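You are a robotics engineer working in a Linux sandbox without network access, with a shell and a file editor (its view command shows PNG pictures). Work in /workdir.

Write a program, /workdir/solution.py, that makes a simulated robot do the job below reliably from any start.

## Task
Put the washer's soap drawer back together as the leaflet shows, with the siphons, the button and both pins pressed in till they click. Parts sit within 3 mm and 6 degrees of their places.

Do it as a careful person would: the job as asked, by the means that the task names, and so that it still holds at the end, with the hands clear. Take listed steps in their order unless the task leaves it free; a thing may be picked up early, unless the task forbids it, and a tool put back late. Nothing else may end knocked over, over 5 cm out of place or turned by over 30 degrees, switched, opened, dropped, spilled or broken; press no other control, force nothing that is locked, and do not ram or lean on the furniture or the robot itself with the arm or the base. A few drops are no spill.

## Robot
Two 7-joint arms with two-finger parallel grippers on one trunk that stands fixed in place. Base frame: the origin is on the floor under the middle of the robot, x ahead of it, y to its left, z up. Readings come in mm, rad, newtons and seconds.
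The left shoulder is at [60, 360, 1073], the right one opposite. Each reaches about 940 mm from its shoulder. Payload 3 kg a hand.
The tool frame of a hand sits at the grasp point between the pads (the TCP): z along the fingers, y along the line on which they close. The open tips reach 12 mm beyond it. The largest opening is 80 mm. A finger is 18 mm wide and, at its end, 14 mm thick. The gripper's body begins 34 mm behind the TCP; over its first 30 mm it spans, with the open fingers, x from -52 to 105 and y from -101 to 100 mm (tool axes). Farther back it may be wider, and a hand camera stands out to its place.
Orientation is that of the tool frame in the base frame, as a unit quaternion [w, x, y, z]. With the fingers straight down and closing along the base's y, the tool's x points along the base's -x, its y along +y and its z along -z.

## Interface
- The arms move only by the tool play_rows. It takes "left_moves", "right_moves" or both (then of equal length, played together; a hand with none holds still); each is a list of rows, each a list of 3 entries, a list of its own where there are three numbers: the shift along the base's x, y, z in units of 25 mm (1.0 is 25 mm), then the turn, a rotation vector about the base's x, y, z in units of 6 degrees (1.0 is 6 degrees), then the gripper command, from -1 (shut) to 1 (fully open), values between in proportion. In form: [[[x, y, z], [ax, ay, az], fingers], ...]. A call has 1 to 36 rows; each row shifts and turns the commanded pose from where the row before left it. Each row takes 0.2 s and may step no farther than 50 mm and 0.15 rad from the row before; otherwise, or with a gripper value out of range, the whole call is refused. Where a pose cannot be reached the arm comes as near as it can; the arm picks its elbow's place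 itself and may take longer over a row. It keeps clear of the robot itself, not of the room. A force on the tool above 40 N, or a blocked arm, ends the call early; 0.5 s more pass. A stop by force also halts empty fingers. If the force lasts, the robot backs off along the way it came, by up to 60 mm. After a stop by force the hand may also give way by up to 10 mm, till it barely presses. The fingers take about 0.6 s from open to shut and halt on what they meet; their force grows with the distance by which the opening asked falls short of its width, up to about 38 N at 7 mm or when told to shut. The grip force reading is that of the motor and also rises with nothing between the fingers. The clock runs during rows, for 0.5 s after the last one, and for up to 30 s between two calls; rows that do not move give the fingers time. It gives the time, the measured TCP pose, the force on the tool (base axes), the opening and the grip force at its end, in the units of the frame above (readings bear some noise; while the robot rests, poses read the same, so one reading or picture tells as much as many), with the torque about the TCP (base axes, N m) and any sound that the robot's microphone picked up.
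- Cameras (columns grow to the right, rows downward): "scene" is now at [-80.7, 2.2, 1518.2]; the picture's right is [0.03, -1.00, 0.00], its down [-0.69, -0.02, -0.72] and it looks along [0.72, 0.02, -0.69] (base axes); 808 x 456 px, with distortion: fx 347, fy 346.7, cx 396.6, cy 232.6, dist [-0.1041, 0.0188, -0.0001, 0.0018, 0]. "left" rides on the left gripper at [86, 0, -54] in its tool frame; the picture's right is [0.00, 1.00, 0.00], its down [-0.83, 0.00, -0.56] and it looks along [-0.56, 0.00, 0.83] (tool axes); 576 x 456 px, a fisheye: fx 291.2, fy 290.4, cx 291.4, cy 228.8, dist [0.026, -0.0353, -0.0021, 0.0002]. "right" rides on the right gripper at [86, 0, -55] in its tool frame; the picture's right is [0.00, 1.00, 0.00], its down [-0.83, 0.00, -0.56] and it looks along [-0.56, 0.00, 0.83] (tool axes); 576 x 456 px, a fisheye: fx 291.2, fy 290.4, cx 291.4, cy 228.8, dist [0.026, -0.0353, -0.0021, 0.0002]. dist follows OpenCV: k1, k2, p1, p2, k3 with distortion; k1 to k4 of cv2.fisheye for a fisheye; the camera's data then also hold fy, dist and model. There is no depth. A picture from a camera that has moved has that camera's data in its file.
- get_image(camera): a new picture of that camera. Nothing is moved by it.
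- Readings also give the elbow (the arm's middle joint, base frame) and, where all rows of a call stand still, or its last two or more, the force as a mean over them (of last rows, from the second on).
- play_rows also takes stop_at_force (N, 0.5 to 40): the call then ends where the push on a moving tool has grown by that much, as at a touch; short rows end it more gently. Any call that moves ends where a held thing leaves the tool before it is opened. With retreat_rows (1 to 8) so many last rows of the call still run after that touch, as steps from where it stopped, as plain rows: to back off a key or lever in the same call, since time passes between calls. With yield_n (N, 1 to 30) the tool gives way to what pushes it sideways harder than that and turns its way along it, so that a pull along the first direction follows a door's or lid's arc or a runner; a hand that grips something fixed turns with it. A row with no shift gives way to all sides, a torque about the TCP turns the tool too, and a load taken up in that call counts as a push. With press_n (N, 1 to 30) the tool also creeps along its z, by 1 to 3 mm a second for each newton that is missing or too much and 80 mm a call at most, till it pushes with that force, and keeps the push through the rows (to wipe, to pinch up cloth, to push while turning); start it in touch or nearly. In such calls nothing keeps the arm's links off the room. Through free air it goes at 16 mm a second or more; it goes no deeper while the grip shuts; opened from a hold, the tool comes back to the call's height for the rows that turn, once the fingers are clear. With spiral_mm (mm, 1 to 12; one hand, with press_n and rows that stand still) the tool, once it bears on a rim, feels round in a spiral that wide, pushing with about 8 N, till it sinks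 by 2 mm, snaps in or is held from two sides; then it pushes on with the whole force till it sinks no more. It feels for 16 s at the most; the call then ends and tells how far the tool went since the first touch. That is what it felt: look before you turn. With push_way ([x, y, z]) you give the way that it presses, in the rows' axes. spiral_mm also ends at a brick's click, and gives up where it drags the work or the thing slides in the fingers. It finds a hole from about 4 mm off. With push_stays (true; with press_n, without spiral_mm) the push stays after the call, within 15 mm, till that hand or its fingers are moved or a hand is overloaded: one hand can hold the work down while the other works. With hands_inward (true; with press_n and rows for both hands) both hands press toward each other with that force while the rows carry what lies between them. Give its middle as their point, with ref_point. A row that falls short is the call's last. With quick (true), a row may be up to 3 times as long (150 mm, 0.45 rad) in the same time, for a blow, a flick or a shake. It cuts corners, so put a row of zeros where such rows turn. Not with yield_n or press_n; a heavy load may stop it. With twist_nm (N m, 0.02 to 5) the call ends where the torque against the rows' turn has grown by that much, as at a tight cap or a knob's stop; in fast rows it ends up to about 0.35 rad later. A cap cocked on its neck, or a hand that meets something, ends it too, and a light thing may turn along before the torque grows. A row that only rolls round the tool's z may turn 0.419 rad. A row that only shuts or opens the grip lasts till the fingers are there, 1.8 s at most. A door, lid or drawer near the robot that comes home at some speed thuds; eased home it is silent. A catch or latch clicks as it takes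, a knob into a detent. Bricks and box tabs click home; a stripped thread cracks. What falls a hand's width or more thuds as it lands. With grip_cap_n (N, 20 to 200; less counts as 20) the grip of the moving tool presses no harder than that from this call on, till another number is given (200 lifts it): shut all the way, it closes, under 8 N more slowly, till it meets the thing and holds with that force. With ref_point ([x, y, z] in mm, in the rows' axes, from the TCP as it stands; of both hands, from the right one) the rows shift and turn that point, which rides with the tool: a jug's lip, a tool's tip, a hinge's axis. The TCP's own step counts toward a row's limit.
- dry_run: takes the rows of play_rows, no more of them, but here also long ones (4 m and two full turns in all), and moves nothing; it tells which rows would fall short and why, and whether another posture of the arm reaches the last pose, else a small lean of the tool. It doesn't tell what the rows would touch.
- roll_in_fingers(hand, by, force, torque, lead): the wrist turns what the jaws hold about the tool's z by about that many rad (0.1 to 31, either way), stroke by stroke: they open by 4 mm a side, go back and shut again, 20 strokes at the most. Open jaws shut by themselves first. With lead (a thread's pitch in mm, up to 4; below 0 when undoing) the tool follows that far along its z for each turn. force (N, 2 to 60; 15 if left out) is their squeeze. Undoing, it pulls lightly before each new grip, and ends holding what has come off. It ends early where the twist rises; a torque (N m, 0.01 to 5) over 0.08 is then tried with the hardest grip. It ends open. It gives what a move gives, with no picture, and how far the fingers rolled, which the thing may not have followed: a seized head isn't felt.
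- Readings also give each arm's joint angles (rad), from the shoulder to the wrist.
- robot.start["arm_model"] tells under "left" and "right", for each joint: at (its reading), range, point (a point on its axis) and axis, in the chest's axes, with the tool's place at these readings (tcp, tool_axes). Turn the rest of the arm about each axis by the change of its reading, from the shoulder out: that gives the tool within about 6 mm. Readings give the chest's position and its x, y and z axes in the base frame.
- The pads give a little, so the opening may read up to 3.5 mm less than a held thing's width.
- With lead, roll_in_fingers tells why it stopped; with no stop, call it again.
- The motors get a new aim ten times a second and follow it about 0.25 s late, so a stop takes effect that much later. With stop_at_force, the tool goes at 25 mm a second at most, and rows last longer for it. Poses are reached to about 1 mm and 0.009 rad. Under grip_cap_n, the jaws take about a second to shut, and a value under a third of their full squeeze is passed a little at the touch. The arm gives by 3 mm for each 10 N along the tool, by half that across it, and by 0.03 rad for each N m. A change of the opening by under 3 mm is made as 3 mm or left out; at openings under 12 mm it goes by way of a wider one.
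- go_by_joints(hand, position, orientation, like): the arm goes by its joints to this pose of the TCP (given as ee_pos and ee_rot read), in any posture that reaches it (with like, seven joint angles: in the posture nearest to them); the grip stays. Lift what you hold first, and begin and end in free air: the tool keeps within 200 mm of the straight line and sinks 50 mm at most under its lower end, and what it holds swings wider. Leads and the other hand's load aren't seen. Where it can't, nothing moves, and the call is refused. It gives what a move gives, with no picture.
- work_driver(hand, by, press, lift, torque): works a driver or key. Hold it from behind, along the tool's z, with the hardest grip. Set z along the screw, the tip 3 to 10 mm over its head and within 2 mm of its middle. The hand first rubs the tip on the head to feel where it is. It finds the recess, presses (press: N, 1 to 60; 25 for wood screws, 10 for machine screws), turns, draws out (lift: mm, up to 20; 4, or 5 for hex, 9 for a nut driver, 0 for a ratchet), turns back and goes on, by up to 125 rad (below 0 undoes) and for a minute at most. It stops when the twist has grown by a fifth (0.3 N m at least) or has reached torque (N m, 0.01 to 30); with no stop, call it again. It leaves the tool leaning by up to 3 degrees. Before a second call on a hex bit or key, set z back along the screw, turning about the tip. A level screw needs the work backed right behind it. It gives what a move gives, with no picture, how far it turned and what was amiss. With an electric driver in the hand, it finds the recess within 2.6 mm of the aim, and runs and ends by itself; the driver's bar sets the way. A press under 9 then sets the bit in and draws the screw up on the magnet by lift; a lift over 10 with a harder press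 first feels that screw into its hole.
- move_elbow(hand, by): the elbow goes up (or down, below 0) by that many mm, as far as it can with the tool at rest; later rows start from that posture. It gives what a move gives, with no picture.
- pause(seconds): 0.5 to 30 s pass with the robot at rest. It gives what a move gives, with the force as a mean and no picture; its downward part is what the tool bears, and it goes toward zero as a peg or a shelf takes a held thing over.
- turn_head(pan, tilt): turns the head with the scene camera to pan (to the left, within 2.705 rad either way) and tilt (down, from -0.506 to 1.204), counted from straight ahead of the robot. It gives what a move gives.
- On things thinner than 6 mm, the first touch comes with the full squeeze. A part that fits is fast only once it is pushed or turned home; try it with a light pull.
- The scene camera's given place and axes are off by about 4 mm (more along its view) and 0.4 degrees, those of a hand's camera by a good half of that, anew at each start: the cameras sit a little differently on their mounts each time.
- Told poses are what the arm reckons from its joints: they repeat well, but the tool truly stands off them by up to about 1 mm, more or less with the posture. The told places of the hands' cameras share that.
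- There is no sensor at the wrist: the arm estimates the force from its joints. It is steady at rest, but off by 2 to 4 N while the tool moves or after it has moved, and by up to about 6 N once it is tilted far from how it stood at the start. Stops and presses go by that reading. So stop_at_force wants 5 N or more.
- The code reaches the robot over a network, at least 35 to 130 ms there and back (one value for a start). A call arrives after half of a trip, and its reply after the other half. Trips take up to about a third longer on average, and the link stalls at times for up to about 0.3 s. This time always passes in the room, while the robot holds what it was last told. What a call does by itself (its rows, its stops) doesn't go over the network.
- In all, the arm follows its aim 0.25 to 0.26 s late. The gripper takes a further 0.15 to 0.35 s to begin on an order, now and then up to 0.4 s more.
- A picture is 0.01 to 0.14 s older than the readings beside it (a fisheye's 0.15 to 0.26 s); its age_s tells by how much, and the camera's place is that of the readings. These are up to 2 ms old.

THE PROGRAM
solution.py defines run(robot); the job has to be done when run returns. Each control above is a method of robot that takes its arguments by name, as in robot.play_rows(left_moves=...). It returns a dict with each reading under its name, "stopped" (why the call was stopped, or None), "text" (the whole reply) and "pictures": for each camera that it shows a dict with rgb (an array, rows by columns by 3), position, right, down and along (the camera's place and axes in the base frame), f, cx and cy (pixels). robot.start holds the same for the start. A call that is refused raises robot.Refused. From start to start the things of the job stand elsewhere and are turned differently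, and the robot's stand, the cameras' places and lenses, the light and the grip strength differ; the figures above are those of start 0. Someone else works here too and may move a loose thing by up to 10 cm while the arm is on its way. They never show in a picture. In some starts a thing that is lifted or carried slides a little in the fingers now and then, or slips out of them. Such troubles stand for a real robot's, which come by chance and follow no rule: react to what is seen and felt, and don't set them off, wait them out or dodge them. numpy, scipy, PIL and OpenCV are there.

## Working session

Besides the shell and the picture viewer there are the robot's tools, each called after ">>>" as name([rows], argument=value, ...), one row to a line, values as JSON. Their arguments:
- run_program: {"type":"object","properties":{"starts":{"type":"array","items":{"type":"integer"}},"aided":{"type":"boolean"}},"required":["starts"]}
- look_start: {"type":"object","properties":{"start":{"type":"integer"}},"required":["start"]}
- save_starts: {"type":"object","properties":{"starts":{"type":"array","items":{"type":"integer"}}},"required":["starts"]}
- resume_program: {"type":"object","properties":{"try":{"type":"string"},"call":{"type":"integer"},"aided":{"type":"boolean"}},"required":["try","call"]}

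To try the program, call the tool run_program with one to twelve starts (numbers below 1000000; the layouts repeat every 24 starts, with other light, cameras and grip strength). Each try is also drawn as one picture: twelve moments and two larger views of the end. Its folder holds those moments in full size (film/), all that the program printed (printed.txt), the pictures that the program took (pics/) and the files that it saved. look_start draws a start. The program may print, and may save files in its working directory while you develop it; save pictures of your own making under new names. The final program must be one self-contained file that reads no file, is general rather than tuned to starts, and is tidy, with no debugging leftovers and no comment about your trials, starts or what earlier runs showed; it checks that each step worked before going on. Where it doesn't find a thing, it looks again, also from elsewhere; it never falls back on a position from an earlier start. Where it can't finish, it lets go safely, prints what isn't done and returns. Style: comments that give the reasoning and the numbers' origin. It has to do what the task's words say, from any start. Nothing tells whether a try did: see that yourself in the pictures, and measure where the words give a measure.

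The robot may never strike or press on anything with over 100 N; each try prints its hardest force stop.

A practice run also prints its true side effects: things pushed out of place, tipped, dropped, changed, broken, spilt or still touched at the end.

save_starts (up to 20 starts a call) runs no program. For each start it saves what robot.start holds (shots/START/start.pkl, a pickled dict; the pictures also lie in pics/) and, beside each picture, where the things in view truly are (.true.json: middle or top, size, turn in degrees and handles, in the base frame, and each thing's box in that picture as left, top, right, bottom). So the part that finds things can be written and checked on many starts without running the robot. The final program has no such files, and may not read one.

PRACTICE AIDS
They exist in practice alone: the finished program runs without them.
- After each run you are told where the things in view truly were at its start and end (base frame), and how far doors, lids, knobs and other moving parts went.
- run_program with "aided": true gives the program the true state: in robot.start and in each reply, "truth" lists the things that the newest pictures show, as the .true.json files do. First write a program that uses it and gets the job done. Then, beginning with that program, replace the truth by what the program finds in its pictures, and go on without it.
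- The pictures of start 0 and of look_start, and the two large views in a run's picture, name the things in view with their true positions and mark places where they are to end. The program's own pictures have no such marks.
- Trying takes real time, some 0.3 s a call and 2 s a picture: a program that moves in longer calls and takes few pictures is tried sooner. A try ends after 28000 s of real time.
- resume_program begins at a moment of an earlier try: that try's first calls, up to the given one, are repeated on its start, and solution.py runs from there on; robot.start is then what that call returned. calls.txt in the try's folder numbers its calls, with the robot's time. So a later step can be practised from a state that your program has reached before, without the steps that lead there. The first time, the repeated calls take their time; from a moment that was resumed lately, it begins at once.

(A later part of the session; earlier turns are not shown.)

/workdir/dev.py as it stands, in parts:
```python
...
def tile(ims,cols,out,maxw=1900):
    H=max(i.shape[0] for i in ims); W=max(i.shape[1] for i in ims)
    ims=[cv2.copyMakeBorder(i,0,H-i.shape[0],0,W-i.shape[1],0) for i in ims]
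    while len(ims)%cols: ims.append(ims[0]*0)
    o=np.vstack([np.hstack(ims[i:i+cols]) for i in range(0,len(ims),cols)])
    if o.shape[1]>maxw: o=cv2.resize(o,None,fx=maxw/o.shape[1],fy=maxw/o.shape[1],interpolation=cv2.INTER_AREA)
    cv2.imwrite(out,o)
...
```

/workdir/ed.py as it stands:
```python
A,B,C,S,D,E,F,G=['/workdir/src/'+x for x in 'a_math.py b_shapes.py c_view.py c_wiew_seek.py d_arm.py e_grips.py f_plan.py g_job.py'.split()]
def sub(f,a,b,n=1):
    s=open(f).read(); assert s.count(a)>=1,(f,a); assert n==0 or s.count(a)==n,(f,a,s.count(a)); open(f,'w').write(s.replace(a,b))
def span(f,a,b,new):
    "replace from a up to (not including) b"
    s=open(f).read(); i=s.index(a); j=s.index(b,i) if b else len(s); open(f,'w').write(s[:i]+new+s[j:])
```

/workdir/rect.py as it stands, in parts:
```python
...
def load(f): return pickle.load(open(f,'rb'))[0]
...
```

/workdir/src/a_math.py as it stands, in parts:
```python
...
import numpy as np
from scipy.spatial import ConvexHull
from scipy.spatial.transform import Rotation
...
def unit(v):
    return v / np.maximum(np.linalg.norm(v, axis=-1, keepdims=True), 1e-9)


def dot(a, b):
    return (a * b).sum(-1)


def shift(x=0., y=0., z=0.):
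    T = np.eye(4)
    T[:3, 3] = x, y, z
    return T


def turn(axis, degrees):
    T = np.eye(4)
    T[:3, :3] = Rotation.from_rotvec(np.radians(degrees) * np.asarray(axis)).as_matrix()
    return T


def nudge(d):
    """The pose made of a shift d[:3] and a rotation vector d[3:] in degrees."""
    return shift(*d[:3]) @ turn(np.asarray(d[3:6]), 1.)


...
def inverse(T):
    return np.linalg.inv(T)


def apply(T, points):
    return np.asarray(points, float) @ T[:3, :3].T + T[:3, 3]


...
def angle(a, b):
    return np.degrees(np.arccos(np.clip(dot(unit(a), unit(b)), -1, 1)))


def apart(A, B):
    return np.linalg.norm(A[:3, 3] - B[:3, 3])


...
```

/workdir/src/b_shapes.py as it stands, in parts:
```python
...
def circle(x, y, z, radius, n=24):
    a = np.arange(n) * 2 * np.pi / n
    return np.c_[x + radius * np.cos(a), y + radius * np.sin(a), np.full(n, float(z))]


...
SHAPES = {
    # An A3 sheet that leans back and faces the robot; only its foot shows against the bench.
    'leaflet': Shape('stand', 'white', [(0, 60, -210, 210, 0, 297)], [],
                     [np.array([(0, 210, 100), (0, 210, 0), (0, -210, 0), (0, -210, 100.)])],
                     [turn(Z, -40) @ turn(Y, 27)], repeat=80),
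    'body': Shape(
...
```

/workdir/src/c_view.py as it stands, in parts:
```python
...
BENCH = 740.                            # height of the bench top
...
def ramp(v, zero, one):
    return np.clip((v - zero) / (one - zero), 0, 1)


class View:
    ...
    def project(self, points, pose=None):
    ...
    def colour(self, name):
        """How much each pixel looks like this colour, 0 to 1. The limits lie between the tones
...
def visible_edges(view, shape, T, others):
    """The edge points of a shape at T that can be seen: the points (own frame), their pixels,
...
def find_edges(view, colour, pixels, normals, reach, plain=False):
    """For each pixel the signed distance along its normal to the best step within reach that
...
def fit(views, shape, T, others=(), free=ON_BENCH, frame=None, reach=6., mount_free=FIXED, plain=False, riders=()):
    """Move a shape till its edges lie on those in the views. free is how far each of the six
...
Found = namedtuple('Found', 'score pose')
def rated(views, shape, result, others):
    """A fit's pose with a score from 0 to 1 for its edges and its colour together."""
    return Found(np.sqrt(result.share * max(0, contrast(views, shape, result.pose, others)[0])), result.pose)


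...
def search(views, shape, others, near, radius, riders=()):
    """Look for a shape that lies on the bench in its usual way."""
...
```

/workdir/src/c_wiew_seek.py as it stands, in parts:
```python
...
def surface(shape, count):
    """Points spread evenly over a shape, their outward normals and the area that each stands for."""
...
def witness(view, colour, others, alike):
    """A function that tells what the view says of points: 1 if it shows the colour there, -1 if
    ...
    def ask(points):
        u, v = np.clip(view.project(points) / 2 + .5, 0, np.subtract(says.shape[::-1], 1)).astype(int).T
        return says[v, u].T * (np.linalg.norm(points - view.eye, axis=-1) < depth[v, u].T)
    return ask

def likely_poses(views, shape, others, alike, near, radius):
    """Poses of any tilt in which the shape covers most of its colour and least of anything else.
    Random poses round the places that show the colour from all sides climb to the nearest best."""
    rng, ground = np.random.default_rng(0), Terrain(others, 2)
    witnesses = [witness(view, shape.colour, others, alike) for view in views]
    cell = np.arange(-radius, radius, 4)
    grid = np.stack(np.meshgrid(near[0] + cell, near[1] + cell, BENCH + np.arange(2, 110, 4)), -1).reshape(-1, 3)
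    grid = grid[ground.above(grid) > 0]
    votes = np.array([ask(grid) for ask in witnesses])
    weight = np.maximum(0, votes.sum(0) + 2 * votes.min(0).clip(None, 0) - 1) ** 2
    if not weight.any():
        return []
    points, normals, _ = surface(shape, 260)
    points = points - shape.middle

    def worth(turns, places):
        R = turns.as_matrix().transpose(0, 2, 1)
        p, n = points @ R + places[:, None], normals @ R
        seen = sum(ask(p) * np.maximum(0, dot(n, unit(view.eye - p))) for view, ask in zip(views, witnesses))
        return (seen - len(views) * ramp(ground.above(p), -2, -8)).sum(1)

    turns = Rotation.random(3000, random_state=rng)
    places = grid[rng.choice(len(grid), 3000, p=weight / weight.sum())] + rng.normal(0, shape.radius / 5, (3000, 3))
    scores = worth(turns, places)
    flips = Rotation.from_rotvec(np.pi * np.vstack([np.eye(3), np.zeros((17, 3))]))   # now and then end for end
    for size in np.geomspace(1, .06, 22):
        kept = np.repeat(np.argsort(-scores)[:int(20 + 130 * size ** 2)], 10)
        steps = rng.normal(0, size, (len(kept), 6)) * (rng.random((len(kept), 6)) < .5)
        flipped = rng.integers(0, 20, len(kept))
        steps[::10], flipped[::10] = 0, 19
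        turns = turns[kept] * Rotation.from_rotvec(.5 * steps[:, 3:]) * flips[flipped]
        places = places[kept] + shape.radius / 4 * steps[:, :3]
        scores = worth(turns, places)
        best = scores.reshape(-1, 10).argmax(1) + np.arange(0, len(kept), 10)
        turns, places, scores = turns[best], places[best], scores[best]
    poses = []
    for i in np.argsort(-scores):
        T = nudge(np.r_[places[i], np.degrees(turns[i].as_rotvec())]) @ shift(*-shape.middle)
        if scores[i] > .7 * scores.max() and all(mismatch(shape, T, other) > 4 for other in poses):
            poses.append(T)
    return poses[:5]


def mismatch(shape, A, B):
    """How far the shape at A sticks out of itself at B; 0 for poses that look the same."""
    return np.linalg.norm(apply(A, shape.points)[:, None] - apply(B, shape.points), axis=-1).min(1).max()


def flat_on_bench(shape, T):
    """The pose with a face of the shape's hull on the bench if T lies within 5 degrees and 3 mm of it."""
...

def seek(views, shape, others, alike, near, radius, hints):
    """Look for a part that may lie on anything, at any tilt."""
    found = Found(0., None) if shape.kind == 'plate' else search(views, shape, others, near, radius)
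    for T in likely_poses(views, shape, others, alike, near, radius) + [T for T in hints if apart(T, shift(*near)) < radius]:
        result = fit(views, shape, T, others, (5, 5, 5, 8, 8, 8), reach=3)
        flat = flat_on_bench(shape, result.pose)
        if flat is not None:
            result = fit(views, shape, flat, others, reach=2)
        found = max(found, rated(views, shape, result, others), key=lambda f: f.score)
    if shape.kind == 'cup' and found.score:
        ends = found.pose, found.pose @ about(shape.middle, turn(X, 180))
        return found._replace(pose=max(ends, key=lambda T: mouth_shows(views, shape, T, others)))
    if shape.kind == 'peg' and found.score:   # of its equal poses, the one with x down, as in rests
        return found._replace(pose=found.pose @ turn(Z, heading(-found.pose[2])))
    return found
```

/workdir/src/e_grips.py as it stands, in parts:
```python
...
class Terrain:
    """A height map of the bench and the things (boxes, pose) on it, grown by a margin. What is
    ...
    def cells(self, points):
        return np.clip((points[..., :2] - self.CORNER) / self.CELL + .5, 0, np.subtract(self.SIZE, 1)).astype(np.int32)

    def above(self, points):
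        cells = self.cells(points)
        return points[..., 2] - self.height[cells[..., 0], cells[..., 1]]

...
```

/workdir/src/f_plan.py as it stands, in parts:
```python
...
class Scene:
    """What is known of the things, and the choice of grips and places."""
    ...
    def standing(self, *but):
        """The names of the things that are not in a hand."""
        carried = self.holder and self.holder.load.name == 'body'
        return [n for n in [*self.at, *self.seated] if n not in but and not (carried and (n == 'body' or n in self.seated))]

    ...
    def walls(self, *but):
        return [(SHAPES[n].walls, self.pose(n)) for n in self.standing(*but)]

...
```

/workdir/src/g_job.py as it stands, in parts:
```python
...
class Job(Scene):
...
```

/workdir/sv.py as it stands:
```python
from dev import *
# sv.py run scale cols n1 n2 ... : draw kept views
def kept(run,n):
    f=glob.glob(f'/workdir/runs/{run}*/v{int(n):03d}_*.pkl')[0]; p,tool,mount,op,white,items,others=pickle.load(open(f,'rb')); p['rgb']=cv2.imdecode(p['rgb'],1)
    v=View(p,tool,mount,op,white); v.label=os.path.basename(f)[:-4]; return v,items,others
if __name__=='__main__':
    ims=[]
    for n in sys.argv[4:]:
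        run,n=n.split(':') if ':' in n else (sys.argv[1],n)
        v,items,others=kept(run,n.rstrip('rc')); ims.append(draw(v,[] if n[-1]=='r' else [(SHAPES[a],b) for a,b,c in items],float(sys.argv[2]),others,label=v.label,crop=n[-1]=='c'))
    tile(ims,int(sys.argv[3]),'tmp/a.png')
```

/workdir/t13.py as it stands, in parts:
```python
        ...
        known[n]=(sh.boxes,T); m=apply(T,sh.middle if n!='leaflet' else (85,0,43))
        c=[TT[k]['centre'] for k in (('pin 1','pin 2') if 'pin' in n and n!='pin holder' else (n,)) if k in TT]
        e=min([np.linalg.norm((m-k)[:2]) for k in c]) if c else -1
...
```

```bash
cd /workdir; L=runs/022_start38/log.txt; sed -n '/^\[38\] AGAIN/,/^\[120\]/p' $L | cut -c1-150 | head -24; echo ...; sed -n '/^\[384\] way/,/^\[404\]/p' $L | cut -c1-170; echo ...; sed -n '/^\[479\] AGAIN/,/^\[505\]/p' $L | cut -c1-170;  echo ...; sed -n '/^\[1057\] AGAIN/,/^\[1089\]/p' $L | cut -c1-200; grep -n "^10[67][0-9]\b\|^108[0-6]\b" runs/022_start38/calls.txt | cut -c1-150 | head -5; head -3 runs/022_start38/calls.txt
```

```text
[38] AGAIN divider v002 0.80 [683.5 138.7 740.4] tilt 90 in body [178.6  -4.1   0.4] true [(array([683., 138., 741.]), 90)]
[40] travel right 834 1.0 0.3 [ 0.1  0.8  0.7  1.8 -0.7  0.8  0.8]
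[41] locate body v006 0.90 0.92/462 [-0.2 -0.3 -0.6  0.   0.  -0.2]
[46] grasp body 58.0 58
[48] travel right 799 1.2 0.3 [ 0.1  1.   0.9  1.8 -0.9  0.9 -0.4]
[49] load body v007 0.69/339 [-0.9  0.   0.2 -0.1 -0.4  0. ] 58.0
[53] locate body v008 0.91 0.92/458 [ 2.2 -0.2 -0.4  0.   0.   0.5]
[54] travel right 834 0.9 0.3 [-2.5  0.9  2.2  2.6 -0.7  1.3  0.2]
[56] locate body v009 0.99 0.99/480 [ 0.1  0.2 -1.3  0.   0.   0.2]
[61] grasp body 58.0 58
[64] load body v010 0.55/315 [ 0.2 -0.1 -0.2 -0.3 -0.2  0. ] 58.0
[68] locate body v011 0.94 0.94/482 [-0.9  0.4 -1.3  0.   0.  -0.3]
[70] locate body v012 0.94 0.94/480 [ 0.2  0.1 -1.2  0.   0.  -0.1]
[75] grasp body 58.0 58
[78] load body v013 0.83/313 [ 0.4 -0.  -0.7 -0.1 -0.2 -0.1] 58.0
[82] locate body v014 0.97 0.99/476 [-0.  -0.3 -1.2  0.   0.   0.8]
[84] locate body v015 0.97 0.98/478 [ 0.1 -0.2 -1.1  0.   0.  -0. ]
[89] grasp body 58.0 58
[92] load body v016 0.53/316 [ 0.9 -0.1 -0.3 -0.1  0.  -0.2] 58.0
[96] locate body v017 0.94 0.94/480 [-0.1  0.3 -1.4  0.   0.  -0.3]
[98] locate body v018 0.93 0.94/477 [-0.2 -0.2 -1.2  0.   0.   0. ]
[103] grasp body 58.0 58
[106] load body v019 0.84/316 [ 0.2 -0.  -0.5 -0.2 -0.2 -0.2] 58.0
[110] locate body v020 0.96 0.97/481 [-0.6 -0.7 -1.1  0.   0.   0.8]
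...
[384] way strainer left pinch w74 o80 lean0 [-10.6   0.   28. ] [ 1.  0. -0.]
[385] travel left 812 1.9 0.3 [-0.5  0.7  0.8  2.1 -0.8  0.7 -2.3]
[386] locate strainer v087 0.60 0.80/168 [ 0.1  0.4  1.   0.2  0.  -0. ]
[391] grasp strainer 72.5 74.00000000000001
[393] travel left 851 0.4 0.7 [-0.4  1.   0.9  2.  -0.1  0.3 -1.4]
[394] load strainer v088 0.30/182 [-1.6 -0.1 -1.  -0.2 -5.9 -0.4] 72.5
[394] load strainer v089 0.50/173 [-9.6  0.3  6.9 -0.9 14.7 -1.5] 72.5
[397] load strainer v090 0.41/325 [-1.5  0.2  1.6  0.5 -0.5  0.4] 39.2
[399] meet [ 0.1 -0.5 -0.6 -0.1 -0.3 -0.2]
[400] grasp strainer 0.0 26.0
[402] TROUBLE the fingers closed to 0.0 mm on the strainer, not 26
[404] travel left 820 0.5 0.7 [-0.5  1.1  1.   2.  -0.1  0.2 -1.5]
...
[479] AGAIN bleach cup v106 0.48 [459.9 177.  765.5] tilt 3 in body [33.8 40.2 25.5] true [(array([460., 178., 766.]), 0)]
[482] locate body v110 0.96 0.97/520 [-0.3  0.2 -0.3  0.   0.   0.3]
[487] grasp body 58.0 58
[488]    TRUTH moved bleach cup [460. 178. 766.] -> [460. 178. 786.] -81.0 0
[489]    TRUTH moved bleach cup [460. 178. 786.] -> [607. 117. 781.] -6.0 0
[490] load body v111 0.73/348 [-0.2  0.   0.6 -0.   0.3  0.1] 58.0
[491]    TRUTH moved bleach cup [607. 117. 781.] -> [608. 119. 769.] -6.0 0
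[494] locate body v112 0.47 0.60/517 [ 1.7 -1.3  1.2  0.   0.   0.2]
[497] locate bleach cup v113 0.00 0.00/279 [ 0. -0.  0.  0.  0.  0.]
[497] TROUBLE the bleach cup was not where it had been
[505] AGAIN bleach cup v114 0.21 [598.6 119.9 801.6] tilt 99 in body [42.8 39.6 61.6] true [(array([607., 118., 768.]), 1)]
...
[1057] AGAIN softener cup v191 0.84 [711.8 -11.5 762. ] tilt 0 in body [-83.7 158.2  22. ] true [(array([712., -12., 762.]), 0)]
[1058] travel left 828 1.1 0.2 [ 0.   1.1  0.8  1.2 -0.8  1.1 -1.7]
[1059] locate softener cup v195 0.82 0.91/278 [ 0.4  0.2 -0.1  0.   0.   0. ]
[1064] grasp softener cup 8.8 10
[1065]    >> stopped in row 3 (left hand): the held thing left the tool; the commanded pose is now the measured one
[1065] TROUBLE the softener cup slipped out of the fingers
[1066]    >> stopped in row 2 (left hand): the held thing left the tool; the commanded pose is now the measured one
[1066] travel left 798 667.7 143.4 [ 0.   1.2  0.7  1.2 -0.8  1.1 -1.6]
[1066] TROUBLE the left hand did not get to its place (stopped in row 2 (left hand): the held thing left the tool; the commanded pose is now the measured one)
[1075] AGAIN softener cup v196 0.87 [714.5 -11.4 762.8] tilt 0 in body [-86.4 157.9  22.8] true [(array([714., -12., 762.]), 0)]
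[1077] travel left 828 2.5 0.5 [-2.1 -1.1  2.4  1.2  0.8  1.1  0.7]
[1078] locate softener cup v200 0.85 0.95/278 [-0.1  1.2 -0.1 -0.  -0.  -0.1]
[1083] grasp softener cup 9.0 10
[1085] unwind left False [-2.1 -0.9  2.3  1.1  0.7  1.4  0.8]
[1086] TROUBLE the left arm cannot get there: it found no way there; nothing moved
[1087] unwind left False [-2.1 -0.9  2.3  1.1  0.7  1.4  0.8]
[1088] TROUBLE the left arm cannot get there: it found no way there; nothing moved
[1089] unwind left False [-2.1 -0.9  2.3  1.1  0.7  1.4  0.8]
1060:1060 2207.2 s play_rows
1061:1061 2208.4 s play_rows
1062:1062 2210.6 s play_rows
1063:1063 2211.7 s play_rows
1064:1064 2213.7 s play_rows
1 3.3 s play_rows
2 5.8 s play_rows
3 7.7 s play_rows
```

```bash
cd /workdir; cat > ag.py <<'EOF'
from sv import *
class FA:
    def __init__(s,n): s.name=n; s.load=None; s.side=1 if n=='left' else -1
def case(run,k):
    n,score,pose,at,seated,area,place,tr,ks=pickle.load(open(glob.glob(f'/workdir/runs/{run}*/again_v{int(k):03d}.pkl')[0],'rb'))
    J=Job.__new__(Job); Scene.__init__(J,[FA('left'),FA('right')]); J.at,J.seated,J.area=at,seated,area; J.missing={n:place}
    if n!='body': J.at.pop(n,None)
    V=[kept(run,x[1:])[0] for x in ks]; t=min(tr,key=lambda t: np.linalg.norm(t['centre'][:2]-place[:2])+1000*any(apart(J.pose(m),shift(*t['centre']))<20 for m in J.standing() if 'pin' in m and 'pin' in n and m!='pin holder'))
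    return n,J,V,t,Found(score,pose),place
def patch(v,c,r,sc,items=(),others=(),cmap=None,label=''):
    u=v.project(np.array(c,float)); rr=int(r*291/np.linalg.norm(v.eye-c)); M=np.array([[1,0,rr-u[0]],[0,1,rr-u[1]]])*sc/(2*rr)
    src=v.picture['rgb'][:,:,::-1].copy() if cmap is None else np.repeat((v.colour(cmap)*255).astype(np.uint8)[...,None],3,2)
    im=cv2.warpAffine(src,M,(sc,sc),flags=cv2.INTER_CUBIC)
    for shape,T in items:
        pts,px,nm,s=visible_edges(v,shape,T,others)
        if len(px):
            m,cl=find_edges(v,shape.colour,px,nm,2.,True)
            for p,mm,cc in zip(px,m,cl): cv2.circle(im,tuple(np.round(M@[*p,1]).astype(int)),1,(0,255,0) if cc>.2 and abs(mm)<1.2 else (0,0,255),-1)
    cv2.putText(im,label,(3,12),0,.45,(0,255,255),1); return im
if __name__=='__main__':
    ims=[]
    for a in sys.argv[1:]:
        n,J,V,t,f,place=case(*a.split(':')); sh=SHAPES[n]; r=sh.radius+22
        ims+=[patch(v,t['centre'],r,230,[(sh,f.pose)] if f.score and i<1 else [],J.walls(n),label=a[-6:] if not i else '') for i,v in enumerate(V)]+[patch(v,t['centre'],r,230,cmap=sh.colour) for v in V[::2]]
    tile(ims,6,'tmp/a.png')
EOF
python ag.py 022_start32:36 022_start32:137 022_start32:151 022_start32:192 022_start32:345 022_start38:208
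```

```text
(no output)
```

View /workdir/tmp/a.png

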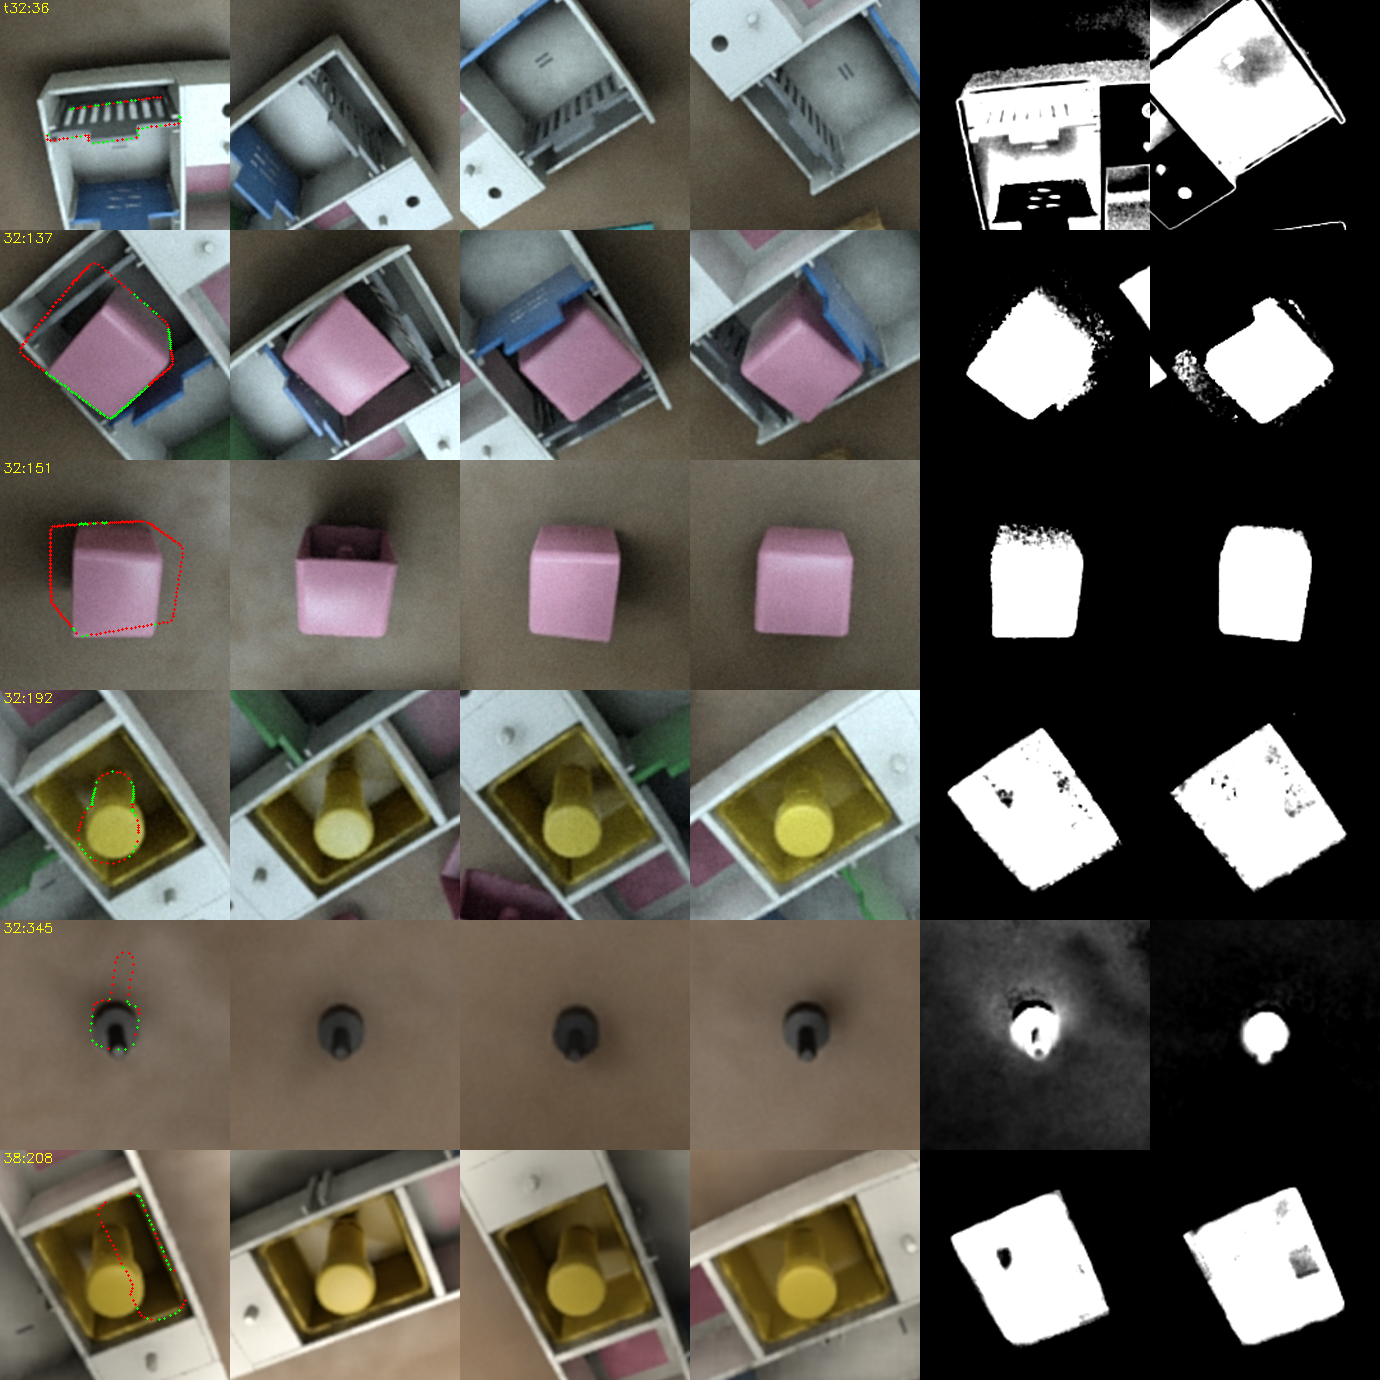

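```bash
cd /workdir; cat > t30.py <<'EOF'
from ag import *
for a in sys.argv[1:]:
    n,J,V,t,f,place=case(*a.split(':')); sh=SHAPES[n]
    alike=[(SHAPES[m].boxes,J.pose(m)) for m in J.standing() if SHAPES[m].colour==sh.colour]
    t0=time.time(); P=likely_poses(V,sh,J.walls(),alike,place,160); print(a,n,t['centre'],t['tilt'],f'{time.time()-t0:.0f}s')
    for T in P:
        r=fit(V,sh,T,J.walls(),(5,5,5,8,8,8),reach=3); print('  ',apply(T,sh.middle),T[2,:3],'->',apply(r.pose,sh.middle),r.pose[2,:3],f'{r.share:.2f} {rated(V,sh,r,J.walls()).score:.2f}')
EOF
python t30.py 022_start32:137 022_start32:151 022_start32:345
```

```text
022_start32:137 softener cup [652.0, 170.0, 774.0] 88 3s
   [653.55 163.83 777.98] [ 0.09 -0.16  0.98] -> [651.83 163.3  781.69] [-0.02 -0.04  1.  ] 0.28 0.28
   [654.21 162.12 778.74] [ 0.13 -0.21  0.97] -> [655.26 161.18 784.92] [ 0.04 -0.17  0.98] 0.26 0.25
   [658.93 167.93 774.06] [-0.16  0.    0.99] -> [655.12 168.34 773.96] [ 0.02 -0.04  1.  ] 0.19 0.18
   [652.74 160.01 779.1 ] [-0.    0.05  1.  ] -> [652.88 159.83 783.77] [-0.04 -0.05  1.  ] 0.27 0.28
   [659.65 166.73 777.  ] [-0.15  0.11  0.98] -> [661.91 171.03 783.75] [-0.11  0.06  0.99] 0.28 0.30
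022_start32:151 softener cup [538.0, 316.0, 770.0] 88 3s
   [536.81 316.64 767.03] [ 0.18 -0.07  0.98] -> [537.79 314.57 767.93] [ 0.35 -0.    0.94] 0.28 0.29
   [536.39 314.83 768.26] [ 0.2  -0.07  0.98] -> [538.34 316.95 769.55] [ 0.41 -0.01  0.91] 0.36 0.37
   [535.79 316.63 767.56] [ 0.15 -0.    0.99] -> [534.44 316.73 773.19] [ 0.14 -0.01  0.99] 0.30 0.31
   [540.43 318.68 768.53] [ 0.11 -0.11  0.99] -> [538.53 318.36 766.91] [ 0.24 -0.07  0.97] 0.26 0.27
   [538.48 316.28 767.23] [ 0.2  -0.01  0.98] -> [538.61 316.59 766.55] [ 0.3  -0.01  0.95] 0.36 0.34
022_start32:345 second pin [529.0, -118.0, 756.0] 180 3s
   [383.49  14.8  855.08] [-0.31 -0.84  0.44] -> [383.25  15.74 854.21] [-0.32 -0.83  0.46] 0.16 0.09
   [376.58  13.49 853.28] [-0.1  -0.94  0.32] -> [378.78  11.35 853.15] [-0.07 -0.97  0.21] 0.15 0.07
   [375.82  20.97 848.28] [ 0.07 -0.97  0.22] -> [373.5   19.3  849.06] [ 0.06 -0.96  0.28] 0.12 0.05
   [385.54  15.69 853.04] [-0.85 -0.48  0.19] -> [386.89  14.74 850.44] [-0.85 -0.5   0.15] 0.18 0.11
   [378.99  19.24 850.31] [-0.28 -0.94  0.22] -> [378.76  17.67 847.86] [-0.28 -0.93  0.22] 0.09 0.07
```

```bash
cd /workdir; cat > t31.py <<'EOF'
from ag import *
n,J,V,t,f,place=case('022_start32',151); sh=SHAPES[n]
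W=[witness(v,sh.colour,J.walls(),[]) for v in V]; pts,nr,ar=surface(sh,260); print(len(pts),ar,[ (np.abs(nr[:,k]-s)<.2).sum() for k in range(3) for s in (1,-1)])
def worth(T):
    p,nn=apply(T,pts),nr@T[:3,:3].T
    return [round((ask(p)*np.maximum(0,dot(nn,unit(v.eye-p)))).sum(),1) for v,ask in zip(V,W)]
print(worth(f.pose),t)
for yaw in range(0,180,15):
    T=shift(*t['centre'])@turn(Z,yaw)@turn(Y,88)@shift(*-sh.middle); print(yaw,worth(T))
EOF
python t31.py | sed 's/np.float64//g'
```

```text
186 83.05994946344794 [np.int64(26), np.int64(25), np.int64(32), np.int64(31), np.int64(36), np.int64(34)]
[(9.9), (19.1), (15.8), (25.9)] {'name': 'softener cup', 'centre': [538.0, 316.0, 770.0], 'size': [62.0, 50.0, 44.0], 'yaw': 87.0, 'tilt': 88, 'foot_top_z': [739.0, 802.0]}
0 [(20.8), (29.3), (27.8), (25.4)]
15 [(18.1), (23.4), (24.2), (20.1)]
30 [(12.4), (20.4), (17.8), (18.1)]
45 [(10.4), (19.2), (17.6), (15.3)]
60 [(9.7), (18.2), (17.7), (14.8)]
75 [(15.2), (25.4), (19.7), (24.4)]
90 [(19.1), (27.6), (27.4), (28.9)]
105 [(15.9), (23.6), (22.4), (25.1)]
120 [(12.3), (15.0), (18.4), (20.0)]
135 [(12.4), (14.9), (16.8), (18.0)]
150 [(13.0), (17.4), (18.8), (21.0)]
165 [(16.5), (25.3), (24.8), (20.9)]
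```

```bash
cd /workdir; python - <<'EOF'
from ed import *
span(S,"def likely_poses(","def mismatch(",'''def likely_poses(views, shape, others, alike, near, radius):
    """Yields poses of any tilt in which the shape covers most of its colour and least of anything
    else. Round each lump of space that shows the colour from all sides, random poses climb uphill."""
    rng, ground = np.random.default_rng(0), Terrain(others, 2)
    witnesses = [witness(view, shape.colour, others, alike) for view in views]
    points, normals, _ = surface(shape, 400)
    points = points - shape.middle

    def worth(turns, places):
        R = turns.as_matrix().transpose(0, 2, 1)
        p, n = points @ R + places[:, None], normals @ R
        total = -len(views) * ramp(ground.above(p), -2, -8)
        for view, ask in zip(views, witnesses):   # a point counts by its area in the picture
            back = (view.eye - p) / 250
            total = total + ask(p) * np.maximum(0, dot(n, back)) / dot(back, back) ** 1.5
        return total.sum(1)

    cell = np.arange(-radius, radius, 4)
    grid = np.stack(np.meshgrid(near[0] + cell, near[1] + cell, BENCH + np.arange(2, 110, 4)), -1)
    votes = np.array([ask(grid) for ask in witnesses])
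    lumps = np.maximum(0, votes.sum(0) + 2 * np.minimum(0, votes.min(0)) - 1) * (ground.above(grid) > 0)
    blurred = lambda size: ndimage.gaussian_filter(lumps, size * min(shape.radius, 40) / 4)
    peaks = blurred(.3) - blurred(.9)
    quarters = Rotation.concatenate([Rotation.identity(100), Rotation.create_group('O')])   # now and then another face up
    for _ in range(3):
        gaps = np.linalg.norm(grid - grid.reshape(-1, 3)[peaks.argmax()], axis=-1)
        weight = (lumps * (gaps < shape.radius)).ravel()
        if peaks.max() <= 0 or not weight.any():
            return
        turns = Rotation.random(1500, random_state=rng)
        places = rng.choice(grid.reshape(-1, 3), 1500, p=weight / weight.sum()) + rng.normal(0, shape.radius / 8, (1500, 3))
        scores = worth(turns, places)
        for size in np.geomspace(1, .08, 24):
            kept = np.repeat(np.argsort(-scores)[:int(15 + 85 * size)], 10)   # each stays, and tries nine steps
            steps = rng.normal(0, size, (len(kept), 6)) * (rng.random((len(kept), 6)) < .5)
            hops = rng.integers(0, len(quarters), len(kept))
            steps[::10], hops[::10] = 0, 0
            turns = turns[kept] * Rotation.from_rotvec(.4 * steps[:, 3:]) * quarters[hops]
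            places = places[kept] + min(shape.radius / 4, 10) * steps[:, :3]
            scores = worth(turns, places)
            best = scores.reshape(-1, 10).argmax(1) + np.arange(0, len(kept), 10)
            turns, places, scores = turns[best], places[best], scores[best]
        poses = []
        for i in np.argsort(-scores):
            T = nudge(np.r_[places[i], np.degrees(turns[i].as_rotvec())]) @ shift(*-shape.middle)
            if scores[i] > .8 * scores.max() and all(mismatch(shape, T, other) > 4 for other in poses):
                poses.append(T)
        yield poses[:4]
        peaks[gaps < 1.5 * shape.radius] = 0


''')
span(S,"def seek(","    if shape.kind == 'cup' and",'''def seek(views, shape, others, alike, near, radius):
    """Look for a part that may lie on anything, at any tilt."""
    found = Found(0., None) if shape.kind == 'plate' else search(views, shape, others, near, radius)
    for poses in likely_poses(views, shape, others, alike, near, radius):
        for T in poses:
            result = fit(views, shape, T, others, (5, 5, 5, 8, 8, 8), reach=3)
            flat = flat_on_bench(shape, result.pose)
            if flat is not None:
                result = fit(views, shape, flat, others, reach=2)
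            found = max(found, rated(views, shape, result, others), key=lambda f: f.score)
        if found.score > .6:
            break
''')
sub(S,'''        u, v = np.clip(view.project(points) / 2 + .5, 0, np.subtract(says.shape[::-1], 1)).astype(int).T
        return says[v, u].T * (np.linalg.norm(points - view.eye, axis=-1) < depth[v, u].T)''','''        cells = np.clip(view.project(points) / 2 + .5, 0, np.subtract(says.shape[::-1], 1)).astype(int)
        at = cells[..., 1], cells[..., 0]
        return says[at] * (np.linalg.norm(points - view.eye, axis=-1) < depth[at])''')
sub(A,"from scipy.spatial import ConvexHull","from scipy import ndimage\nfrom scipy.spatial import ConvexHull")
EOF
cat > t30.py <<'EOF'
from ag import *
def again(a):
    n,J,V,t,f,place=case(*a.split(':')); sh=SHAPES[n]
    alike=[(SHAPES[m].boxes,J.pose(m)) for m in J.standing() if SHAPES[m].colour==sh.colour]
    t0=time.time(); f=seek(V,sh,J.walls(),alike,place,160)
    c=apply(f.pose,sh.middle)-t['centre'] if f.score else None
    print(a[-8:],n,f'{time.time()-t0:.0f}s {f.score:.2f}',*((c.round(),'tilt',round(angle(f.pose[:3,2],Z)),t['tilt']) if f.score else ()),'inbody',apply(inverse(J.at['body']),t['centre']).round(),flush=True)
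for a in sys.argv[1:]: again(a)
EOF
export OMP_NUM_THREADS=1 OPENBLAS_NUM_THREADS=1
python t30.py 022_start32:{4,21,36,125,137,146,151,161,285,302,332,345} > tmp/o1 & python t30.py 022_start38:{2,72,83,93,106,114,191,293,308,320,333} > tmp/o2; wait; cat tmp/o1 tmp/o2
```

```text
tart32:4 divider 5s 0.76 [-0.  1.  1.] tilt 61 61 inbody [ 34. -27.  60.]
art32:21 gate 5s 0.30 [-0. -1. -3.] tilt 83 0 inbody [-24. -28.  37.]
art32:36 strainer 10s 0.36 [-17.  -1.  18.] tilt 90 0 inbody [-92. -28.  36.]
rt32:125 bleach cup 4s 0.68 [ 0. -1.  2.] tilt 0 0 inbody [  72. -116.   22.]
rt32:137 softener cup 6s 0.43 [-1. -2.  3.] tilt 87 88 inbody [-58. -37.  34.]
rt32:146 softener cup 4s 0.64 [-0.  0.  1.] tilt 88 88 inbody [  41. -193.   30.]
rt32:151 softener cup 4s 0.65 [0. 0. 1.] tilt 88 88 inbody [  41. -193.   30.]
rt32:161 softener cup 4s 0.66 [-0. -1.  1.] tilt 88 88 inbody [  38. -200.   30.]
rt32:285 cover 5s 0.75 [-1. -1.  3.] tilt 1 0 inbody [-178.   65.    9.]
rt32:302 button 5s 0.76 [-0. -0. 16.] tilt 179 0 inbody [-97.  39.  55.]
rt32:332 second pin 5s 0.62 [1. 0. 1.] tilt 180 180 inbody [ 57. 356.  16.]
rt32:345 second pin 5s 0.60 [1. 0. 1.] tilt 180 180 inbody [ 97. 239.  16.]
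tart38:2 divider 5s 0.80 [ 0.  1. -1.] tilt 90 90 inbody [178.  -5.   1.]
art38:72 gate 5s 0.25 [ 4.  0. -2.] tilt 69 0 inbody [-25. -27.  37.]
art38:83 strainer 5s 0.88 [-1.  1.  0.] tilt 90 90 inbody [  35. -108.    1.]
art38:93 strainer 5s 0.78 [-1.  1.  0.] tilt 86 87 inbody [ -20. -203.    4.]
rt38:106 bleach cup 5s 0.32 [2. 2. 5.] tilt 80 0 inbody [35. 40. 26.]
rt38:114 bleach cup 6s 0.20 [-5.  7. 39.] tilt 119 1 inbody [34. 41. 28.]
rt38:191 softener cup 4s 0.84 [-0.  1.  0.] tilt 0 0 inbody [-84. 159.  22.]
rt38:293 softener siphon 4s 0.90 [0. 0. 0.] tilt 86 87 inbody [ 86. 328.  10.]
rt38:308 cover 5s 0.91 [0. 1. 1.] tilt 0 0 inbody [-48. 224.   9.]
rt38:320 first pin 5s 0.71 [-0.  0.  0.] tilt 90 92 inbody [ 90. 234.   8.]
rt38:333 second pin 4s 0.71 [-0.  1. -0.] tilt 90 92 inbody [-113.  344.    8.]
```

```bash
cd /workdir && ls && wc -l src/*.py && cat mk.sh ed.py x7.py xa.py xd.py x_common.py
```

```text
ag.py
all13.sh
all17.sh
base.py
crop.py
dev.py
ed.py
ex1.py
ex2.py
ex3.py
ex4.py
kin_test.py
lg.sh
log.txt
mk.sh
pics
rect.py
runs
shots
solution.py
src
start0
sv
sv.py
t1.py
t10.py
t11.py
t12.py
t13.py
t14.py
t15.py
t16.py
t17.py
t18.py
t19.py
t2.py
t20.py
t21.py
t22.py
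t23.py
t24.py
t25.py
t26.py
t27.py
t28.py
t29.py
t3.py
t30.py
t31.py
t4.py
t5.py
t6.py
t7.py
t8.py
t9.py
tmp
truths.py
vw.py
x5.py
x6.py
x7.py
x8.py
x_common.py
xa.py
xd.py
   89 src/a_math.py
  144 src/b_shapes.py
  351 src/c_view.py
  133 src/c_wiew_seek.py
  184 src/d_arm.py
  186 src/e_grips.py
  286 src/f_plan.py
  394 src/g_job.py
 1767 total
#!/bin/bash
cat src/*.py x_common.py "$@" > solution.py
A,B,C,S,D,E,F,G=['/workdir/src/'+x for x in 'a_math.py b_shapes.py c_view.py c_wiew_seek.py d_arm.py e_grips.py f_plan.py g_job.py'.split()]
def sub(f,a,b,n=1):
    s=open(f).read(); assert s.count(a)>=1,(f,a); assert n==0 or s.count(a)==n,(f,a,s.count(a)); open(f,'w').write(s.replace(a,b))
def span(f,a,b,new):
    "replace from a up to (not including) b"
    s=open(f).read(); i=s.index(a); j=s.index(b,i) if b else len(s); open(f,'w').write(s[:i]+new+s[j:])
def run(robot):
    job=Job(Counting(robot))
    Arm.busy=lambda a: job.other(a).load is not None
    if DROPS: inject(DROPS,int(sum(robot.start['left_ee_pos'])*10)+SEED)
    job.find_all(); bad=[]
    for n in ['body',*SEATS]:
        checkpoint(job,n)
        try: job.install(n)
        except Exception as e:
            log('FAILED',traceback.format_exc()[-400:]); bad.append((n,str(e)))
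            if not DROPS: break
            job.missing.clear(); job.at.pop(n,None)
            if job.holder: job.let_go(job.holder,10)
    for a in job.arms: job.park(a)
    print('DONE' if not bad else bad)
DROPS=[]; SEED=0
DROPS=list(SEATS); SEED=0

import os, pickle, traceback
np.set_printoptions(precision=1,suppress=True,linewidth=200)
LOG=open('log.txt','w'); COUNT=[0,0]
def log(*a): print(f'[{COUNT[0]}]',*a,file=LOG,flush=True)
def extra(r): return ' | '.join(l for l in r['text'].replace('the force on the tool changed by as much as was asked; the commanded pose now lies on the row\'s line, as far along as the tool got','felt').split('\n') if not l.startswith(('stops so far','t:','left_','right_','chest','head','left joints','right joints')))[:330]
LAST={}; TRUE={}; HELD=[None]; RID=set()
TN={'body':'soap drawer body','front':'drawer front','cover':'cup cover','divider':'prewash divider','gate':'gel gate','button':'release button','first pin':'locking pin','second pin':'locking pin'}
class Counting:
    def __init__(s,robot): s.robot=robot; s.start=robot.start; s.Refused=robot.Refused
    def __getattr__(s,what):
        def f(**a):
            COUNT[0]+=1; r=getattr(s.robot,what)(**a); e=extra(r)
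            if what!="get_image" and (r['stopped'] or e.strip()): log('   >>',e)
            for k in {t['name'] for t in r.get('truth') or []}: LAST[k]=[t for t in r['truth'] if t['name']==k]
            for t in r.get('truth') or []:
                k=t['name']; c=np.array(t['centre']); old=TRUE.setdefault(k,[]); d=[np.linalg.norm(o-c) for o in old]
                if d and min(d)>4 and not(k=='locking pin' and len(old)<2) and k!=HELD[0]: k not in RID and log('   TRUTH moved',k,old[int(np.argmin(d))],'->',c,t['yaw'],t['tilt'])
                if k=='locking pin' and len(old)<2 and not(d and min(d)<4) or not d: old.append(c)
                else: old[int(np.argmin(d))]=c
            return r
        return f
def keep(tag,view,items,others=()):
    COUNT[1]+=1; n=f'v{COUNT[1]:03d}_{tag.replace(" ","")}'; p=dict(view.picture)
    p['rgb']=cv2.imencode('.png',np.ascontiguousarray(p['rgb']))[1]
    pickle.dump((p,view.tool,inverse(view.tool)@view.pose,view.opening,view.white,items,others),open(n+'.pkl','wb')); return n[:4]
def note(what,*a):
    if what=='grasp': HELD[0]=TN.get(a[0],a[0])
    if what=='travel':
        if a[3]>2 or a[4]>.8 or abs(a[5].reading('joint angles')[2])>.7: log(what,a[0],a[1],f'{a[3]:.1f} {a[4]:.1f}',np.array(a[5].reading('joint angles')))
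    elif what=='found': log(what,a[0],f'{a[1]:.2f}',None if a[2] is None else a[2][:3,3]) if a[1]<.5 else None
    elif what=='locate': log(what,a[0],keep(a[0],a[1],[(a[0],a[2].pose,a[3])],a[4]),f'{a[2].share:.2f} {a[2].rough:.2f}/{a[2].count}',offset(inverse(a[3])@a[2].pose))
    elif what=='load': log(what,a[0],keep('load'+a[0],a[1],[(a[0],a[2].pose,a[3])]),f'{a[2].share:.2f}/{a[2].count}',offset(inverse(a[4])@a[2].pose@inverse(a[3])@a[4]),a[1].opening)
    elif what in('down','press'): log(what,offset(inverse(a[1])@a[0].pose)*[1,1,-1,1,1,1],'F',np.array(a[0].reading('wrist_force')),a[0].reading('opening'))
    elif what=='tilt': log(what,a[0],keep('tilt'+a[0],a[1],[(a[0],a[2].pose,a[3])]),f'{a[2].share:.2f}/{a[2].count}',offset(inverse(a[4])@a[2].pose@inverse(a[3])@a[4]))
    elif what=='way': g=a[1].grip; log(what,a[0],a[1].arm.name,g.use,f'w{g.width:.0f} o{g.opening:.0f} lean{g.lean}',g.pose[:3,3],g.pose[:3,2]) if g.use=='pinch' or g.lean else 0
    elif what=='again':
        n,f,views,job,place=a; ks=[keep('again'+n,v,[(n,f.pose,None)] if f.score else [],job.walls(n)) for v in views]; tr=LAST.get(TN.get(n,n))
        pickle.dump((n,f.score,f.pose,dict(job.at),dict(job.seated),job.area,place,tr,ks),open(f'again_{ks[0]}.pkl','wb'))
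        log('AGAIN',n,ks[0],f'{f.score:.2f}',*((apply(f.pose,SHAPES[n].middle),'tilt',round(angle(f.pose[:3,2],Z)),'in body',apply(inverse(job.at['body'])@f.pose,SHAPES[n].middle)) if f.score else ()),'true',[(np.array(t['centre']),t['tilt']) for t in tr or []])
    elif what=='seated':
        n,arm,job=a; RID.add(TN.get(n,n)) if 'pin' not in n else 0; v=arm.look(); T=job.pose(n); f=fit([v],SHAPES[n],T,job.walls(n),(2,2,.1,.1,.1,2),T,reach=3,plain=True)
        log('SEATED',n,keep('seated'+n,v,[(n,f.pose,T)],job.walls(n)),f'{f.share:.2f} {f.rough:.2f}/{f.count}',offset(inverse(T)@f.pose)[[0,1,5]],'true',[(apply(inverse(job.at['body']),t['centre']),t['tilt']) for t in LAST.get(TN.get(n,n),[])])
    elif what=='miss': log(what,a[0]) if 2<np.abs(a[0]).max()<8 else None
    elif what=='touch': log(what,offset(inverse(a[2])@a[1]))
    else: log(what,*a)
def checkpoint(job,tag):
    pickle.dump((COUNT[0],job.at,job.seated,job.area,[(a.mount,a.white,a.asked,a.aim) for a in job.arms]),open(f'cp_{tag.replace(" ","")}.pkl','wb')); log('== checkpoint',tag)
def inject(names,seed,rate=1/40):
    "dev only: open the fingers once per named part at a random moment of its carry"
    rng=np.random.default_rng(seed); todo=set(names); play=Arm.play
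    def dropping(arm,poses,**o):
        if arm.load and arm.load.name in todo and not arm.busy() and len(poses) and apart(poses[-1],arm.aim)>3:
            k=rng.geometric(rate)
            if k<=len(poses):
                todo.discard(arm.load.name); (name,g,pose)=arm.load
                if k>1: play(arm,poses[:k-1],**o)
                arm.load=None; arm.asked=min(80,g.width+12); play(arm,(list(poses[k-1:])+[poses[-1]]*3)[:3],**o)
                log('INJECT drop',name,apply(arm.pose@pose,SHAPES[name].middle)); raise Lost(name,apply(arm.pose@pose,SHAPES[name].middle))
        return play(arm,poses,**o)
    Arm.play=dropping
```

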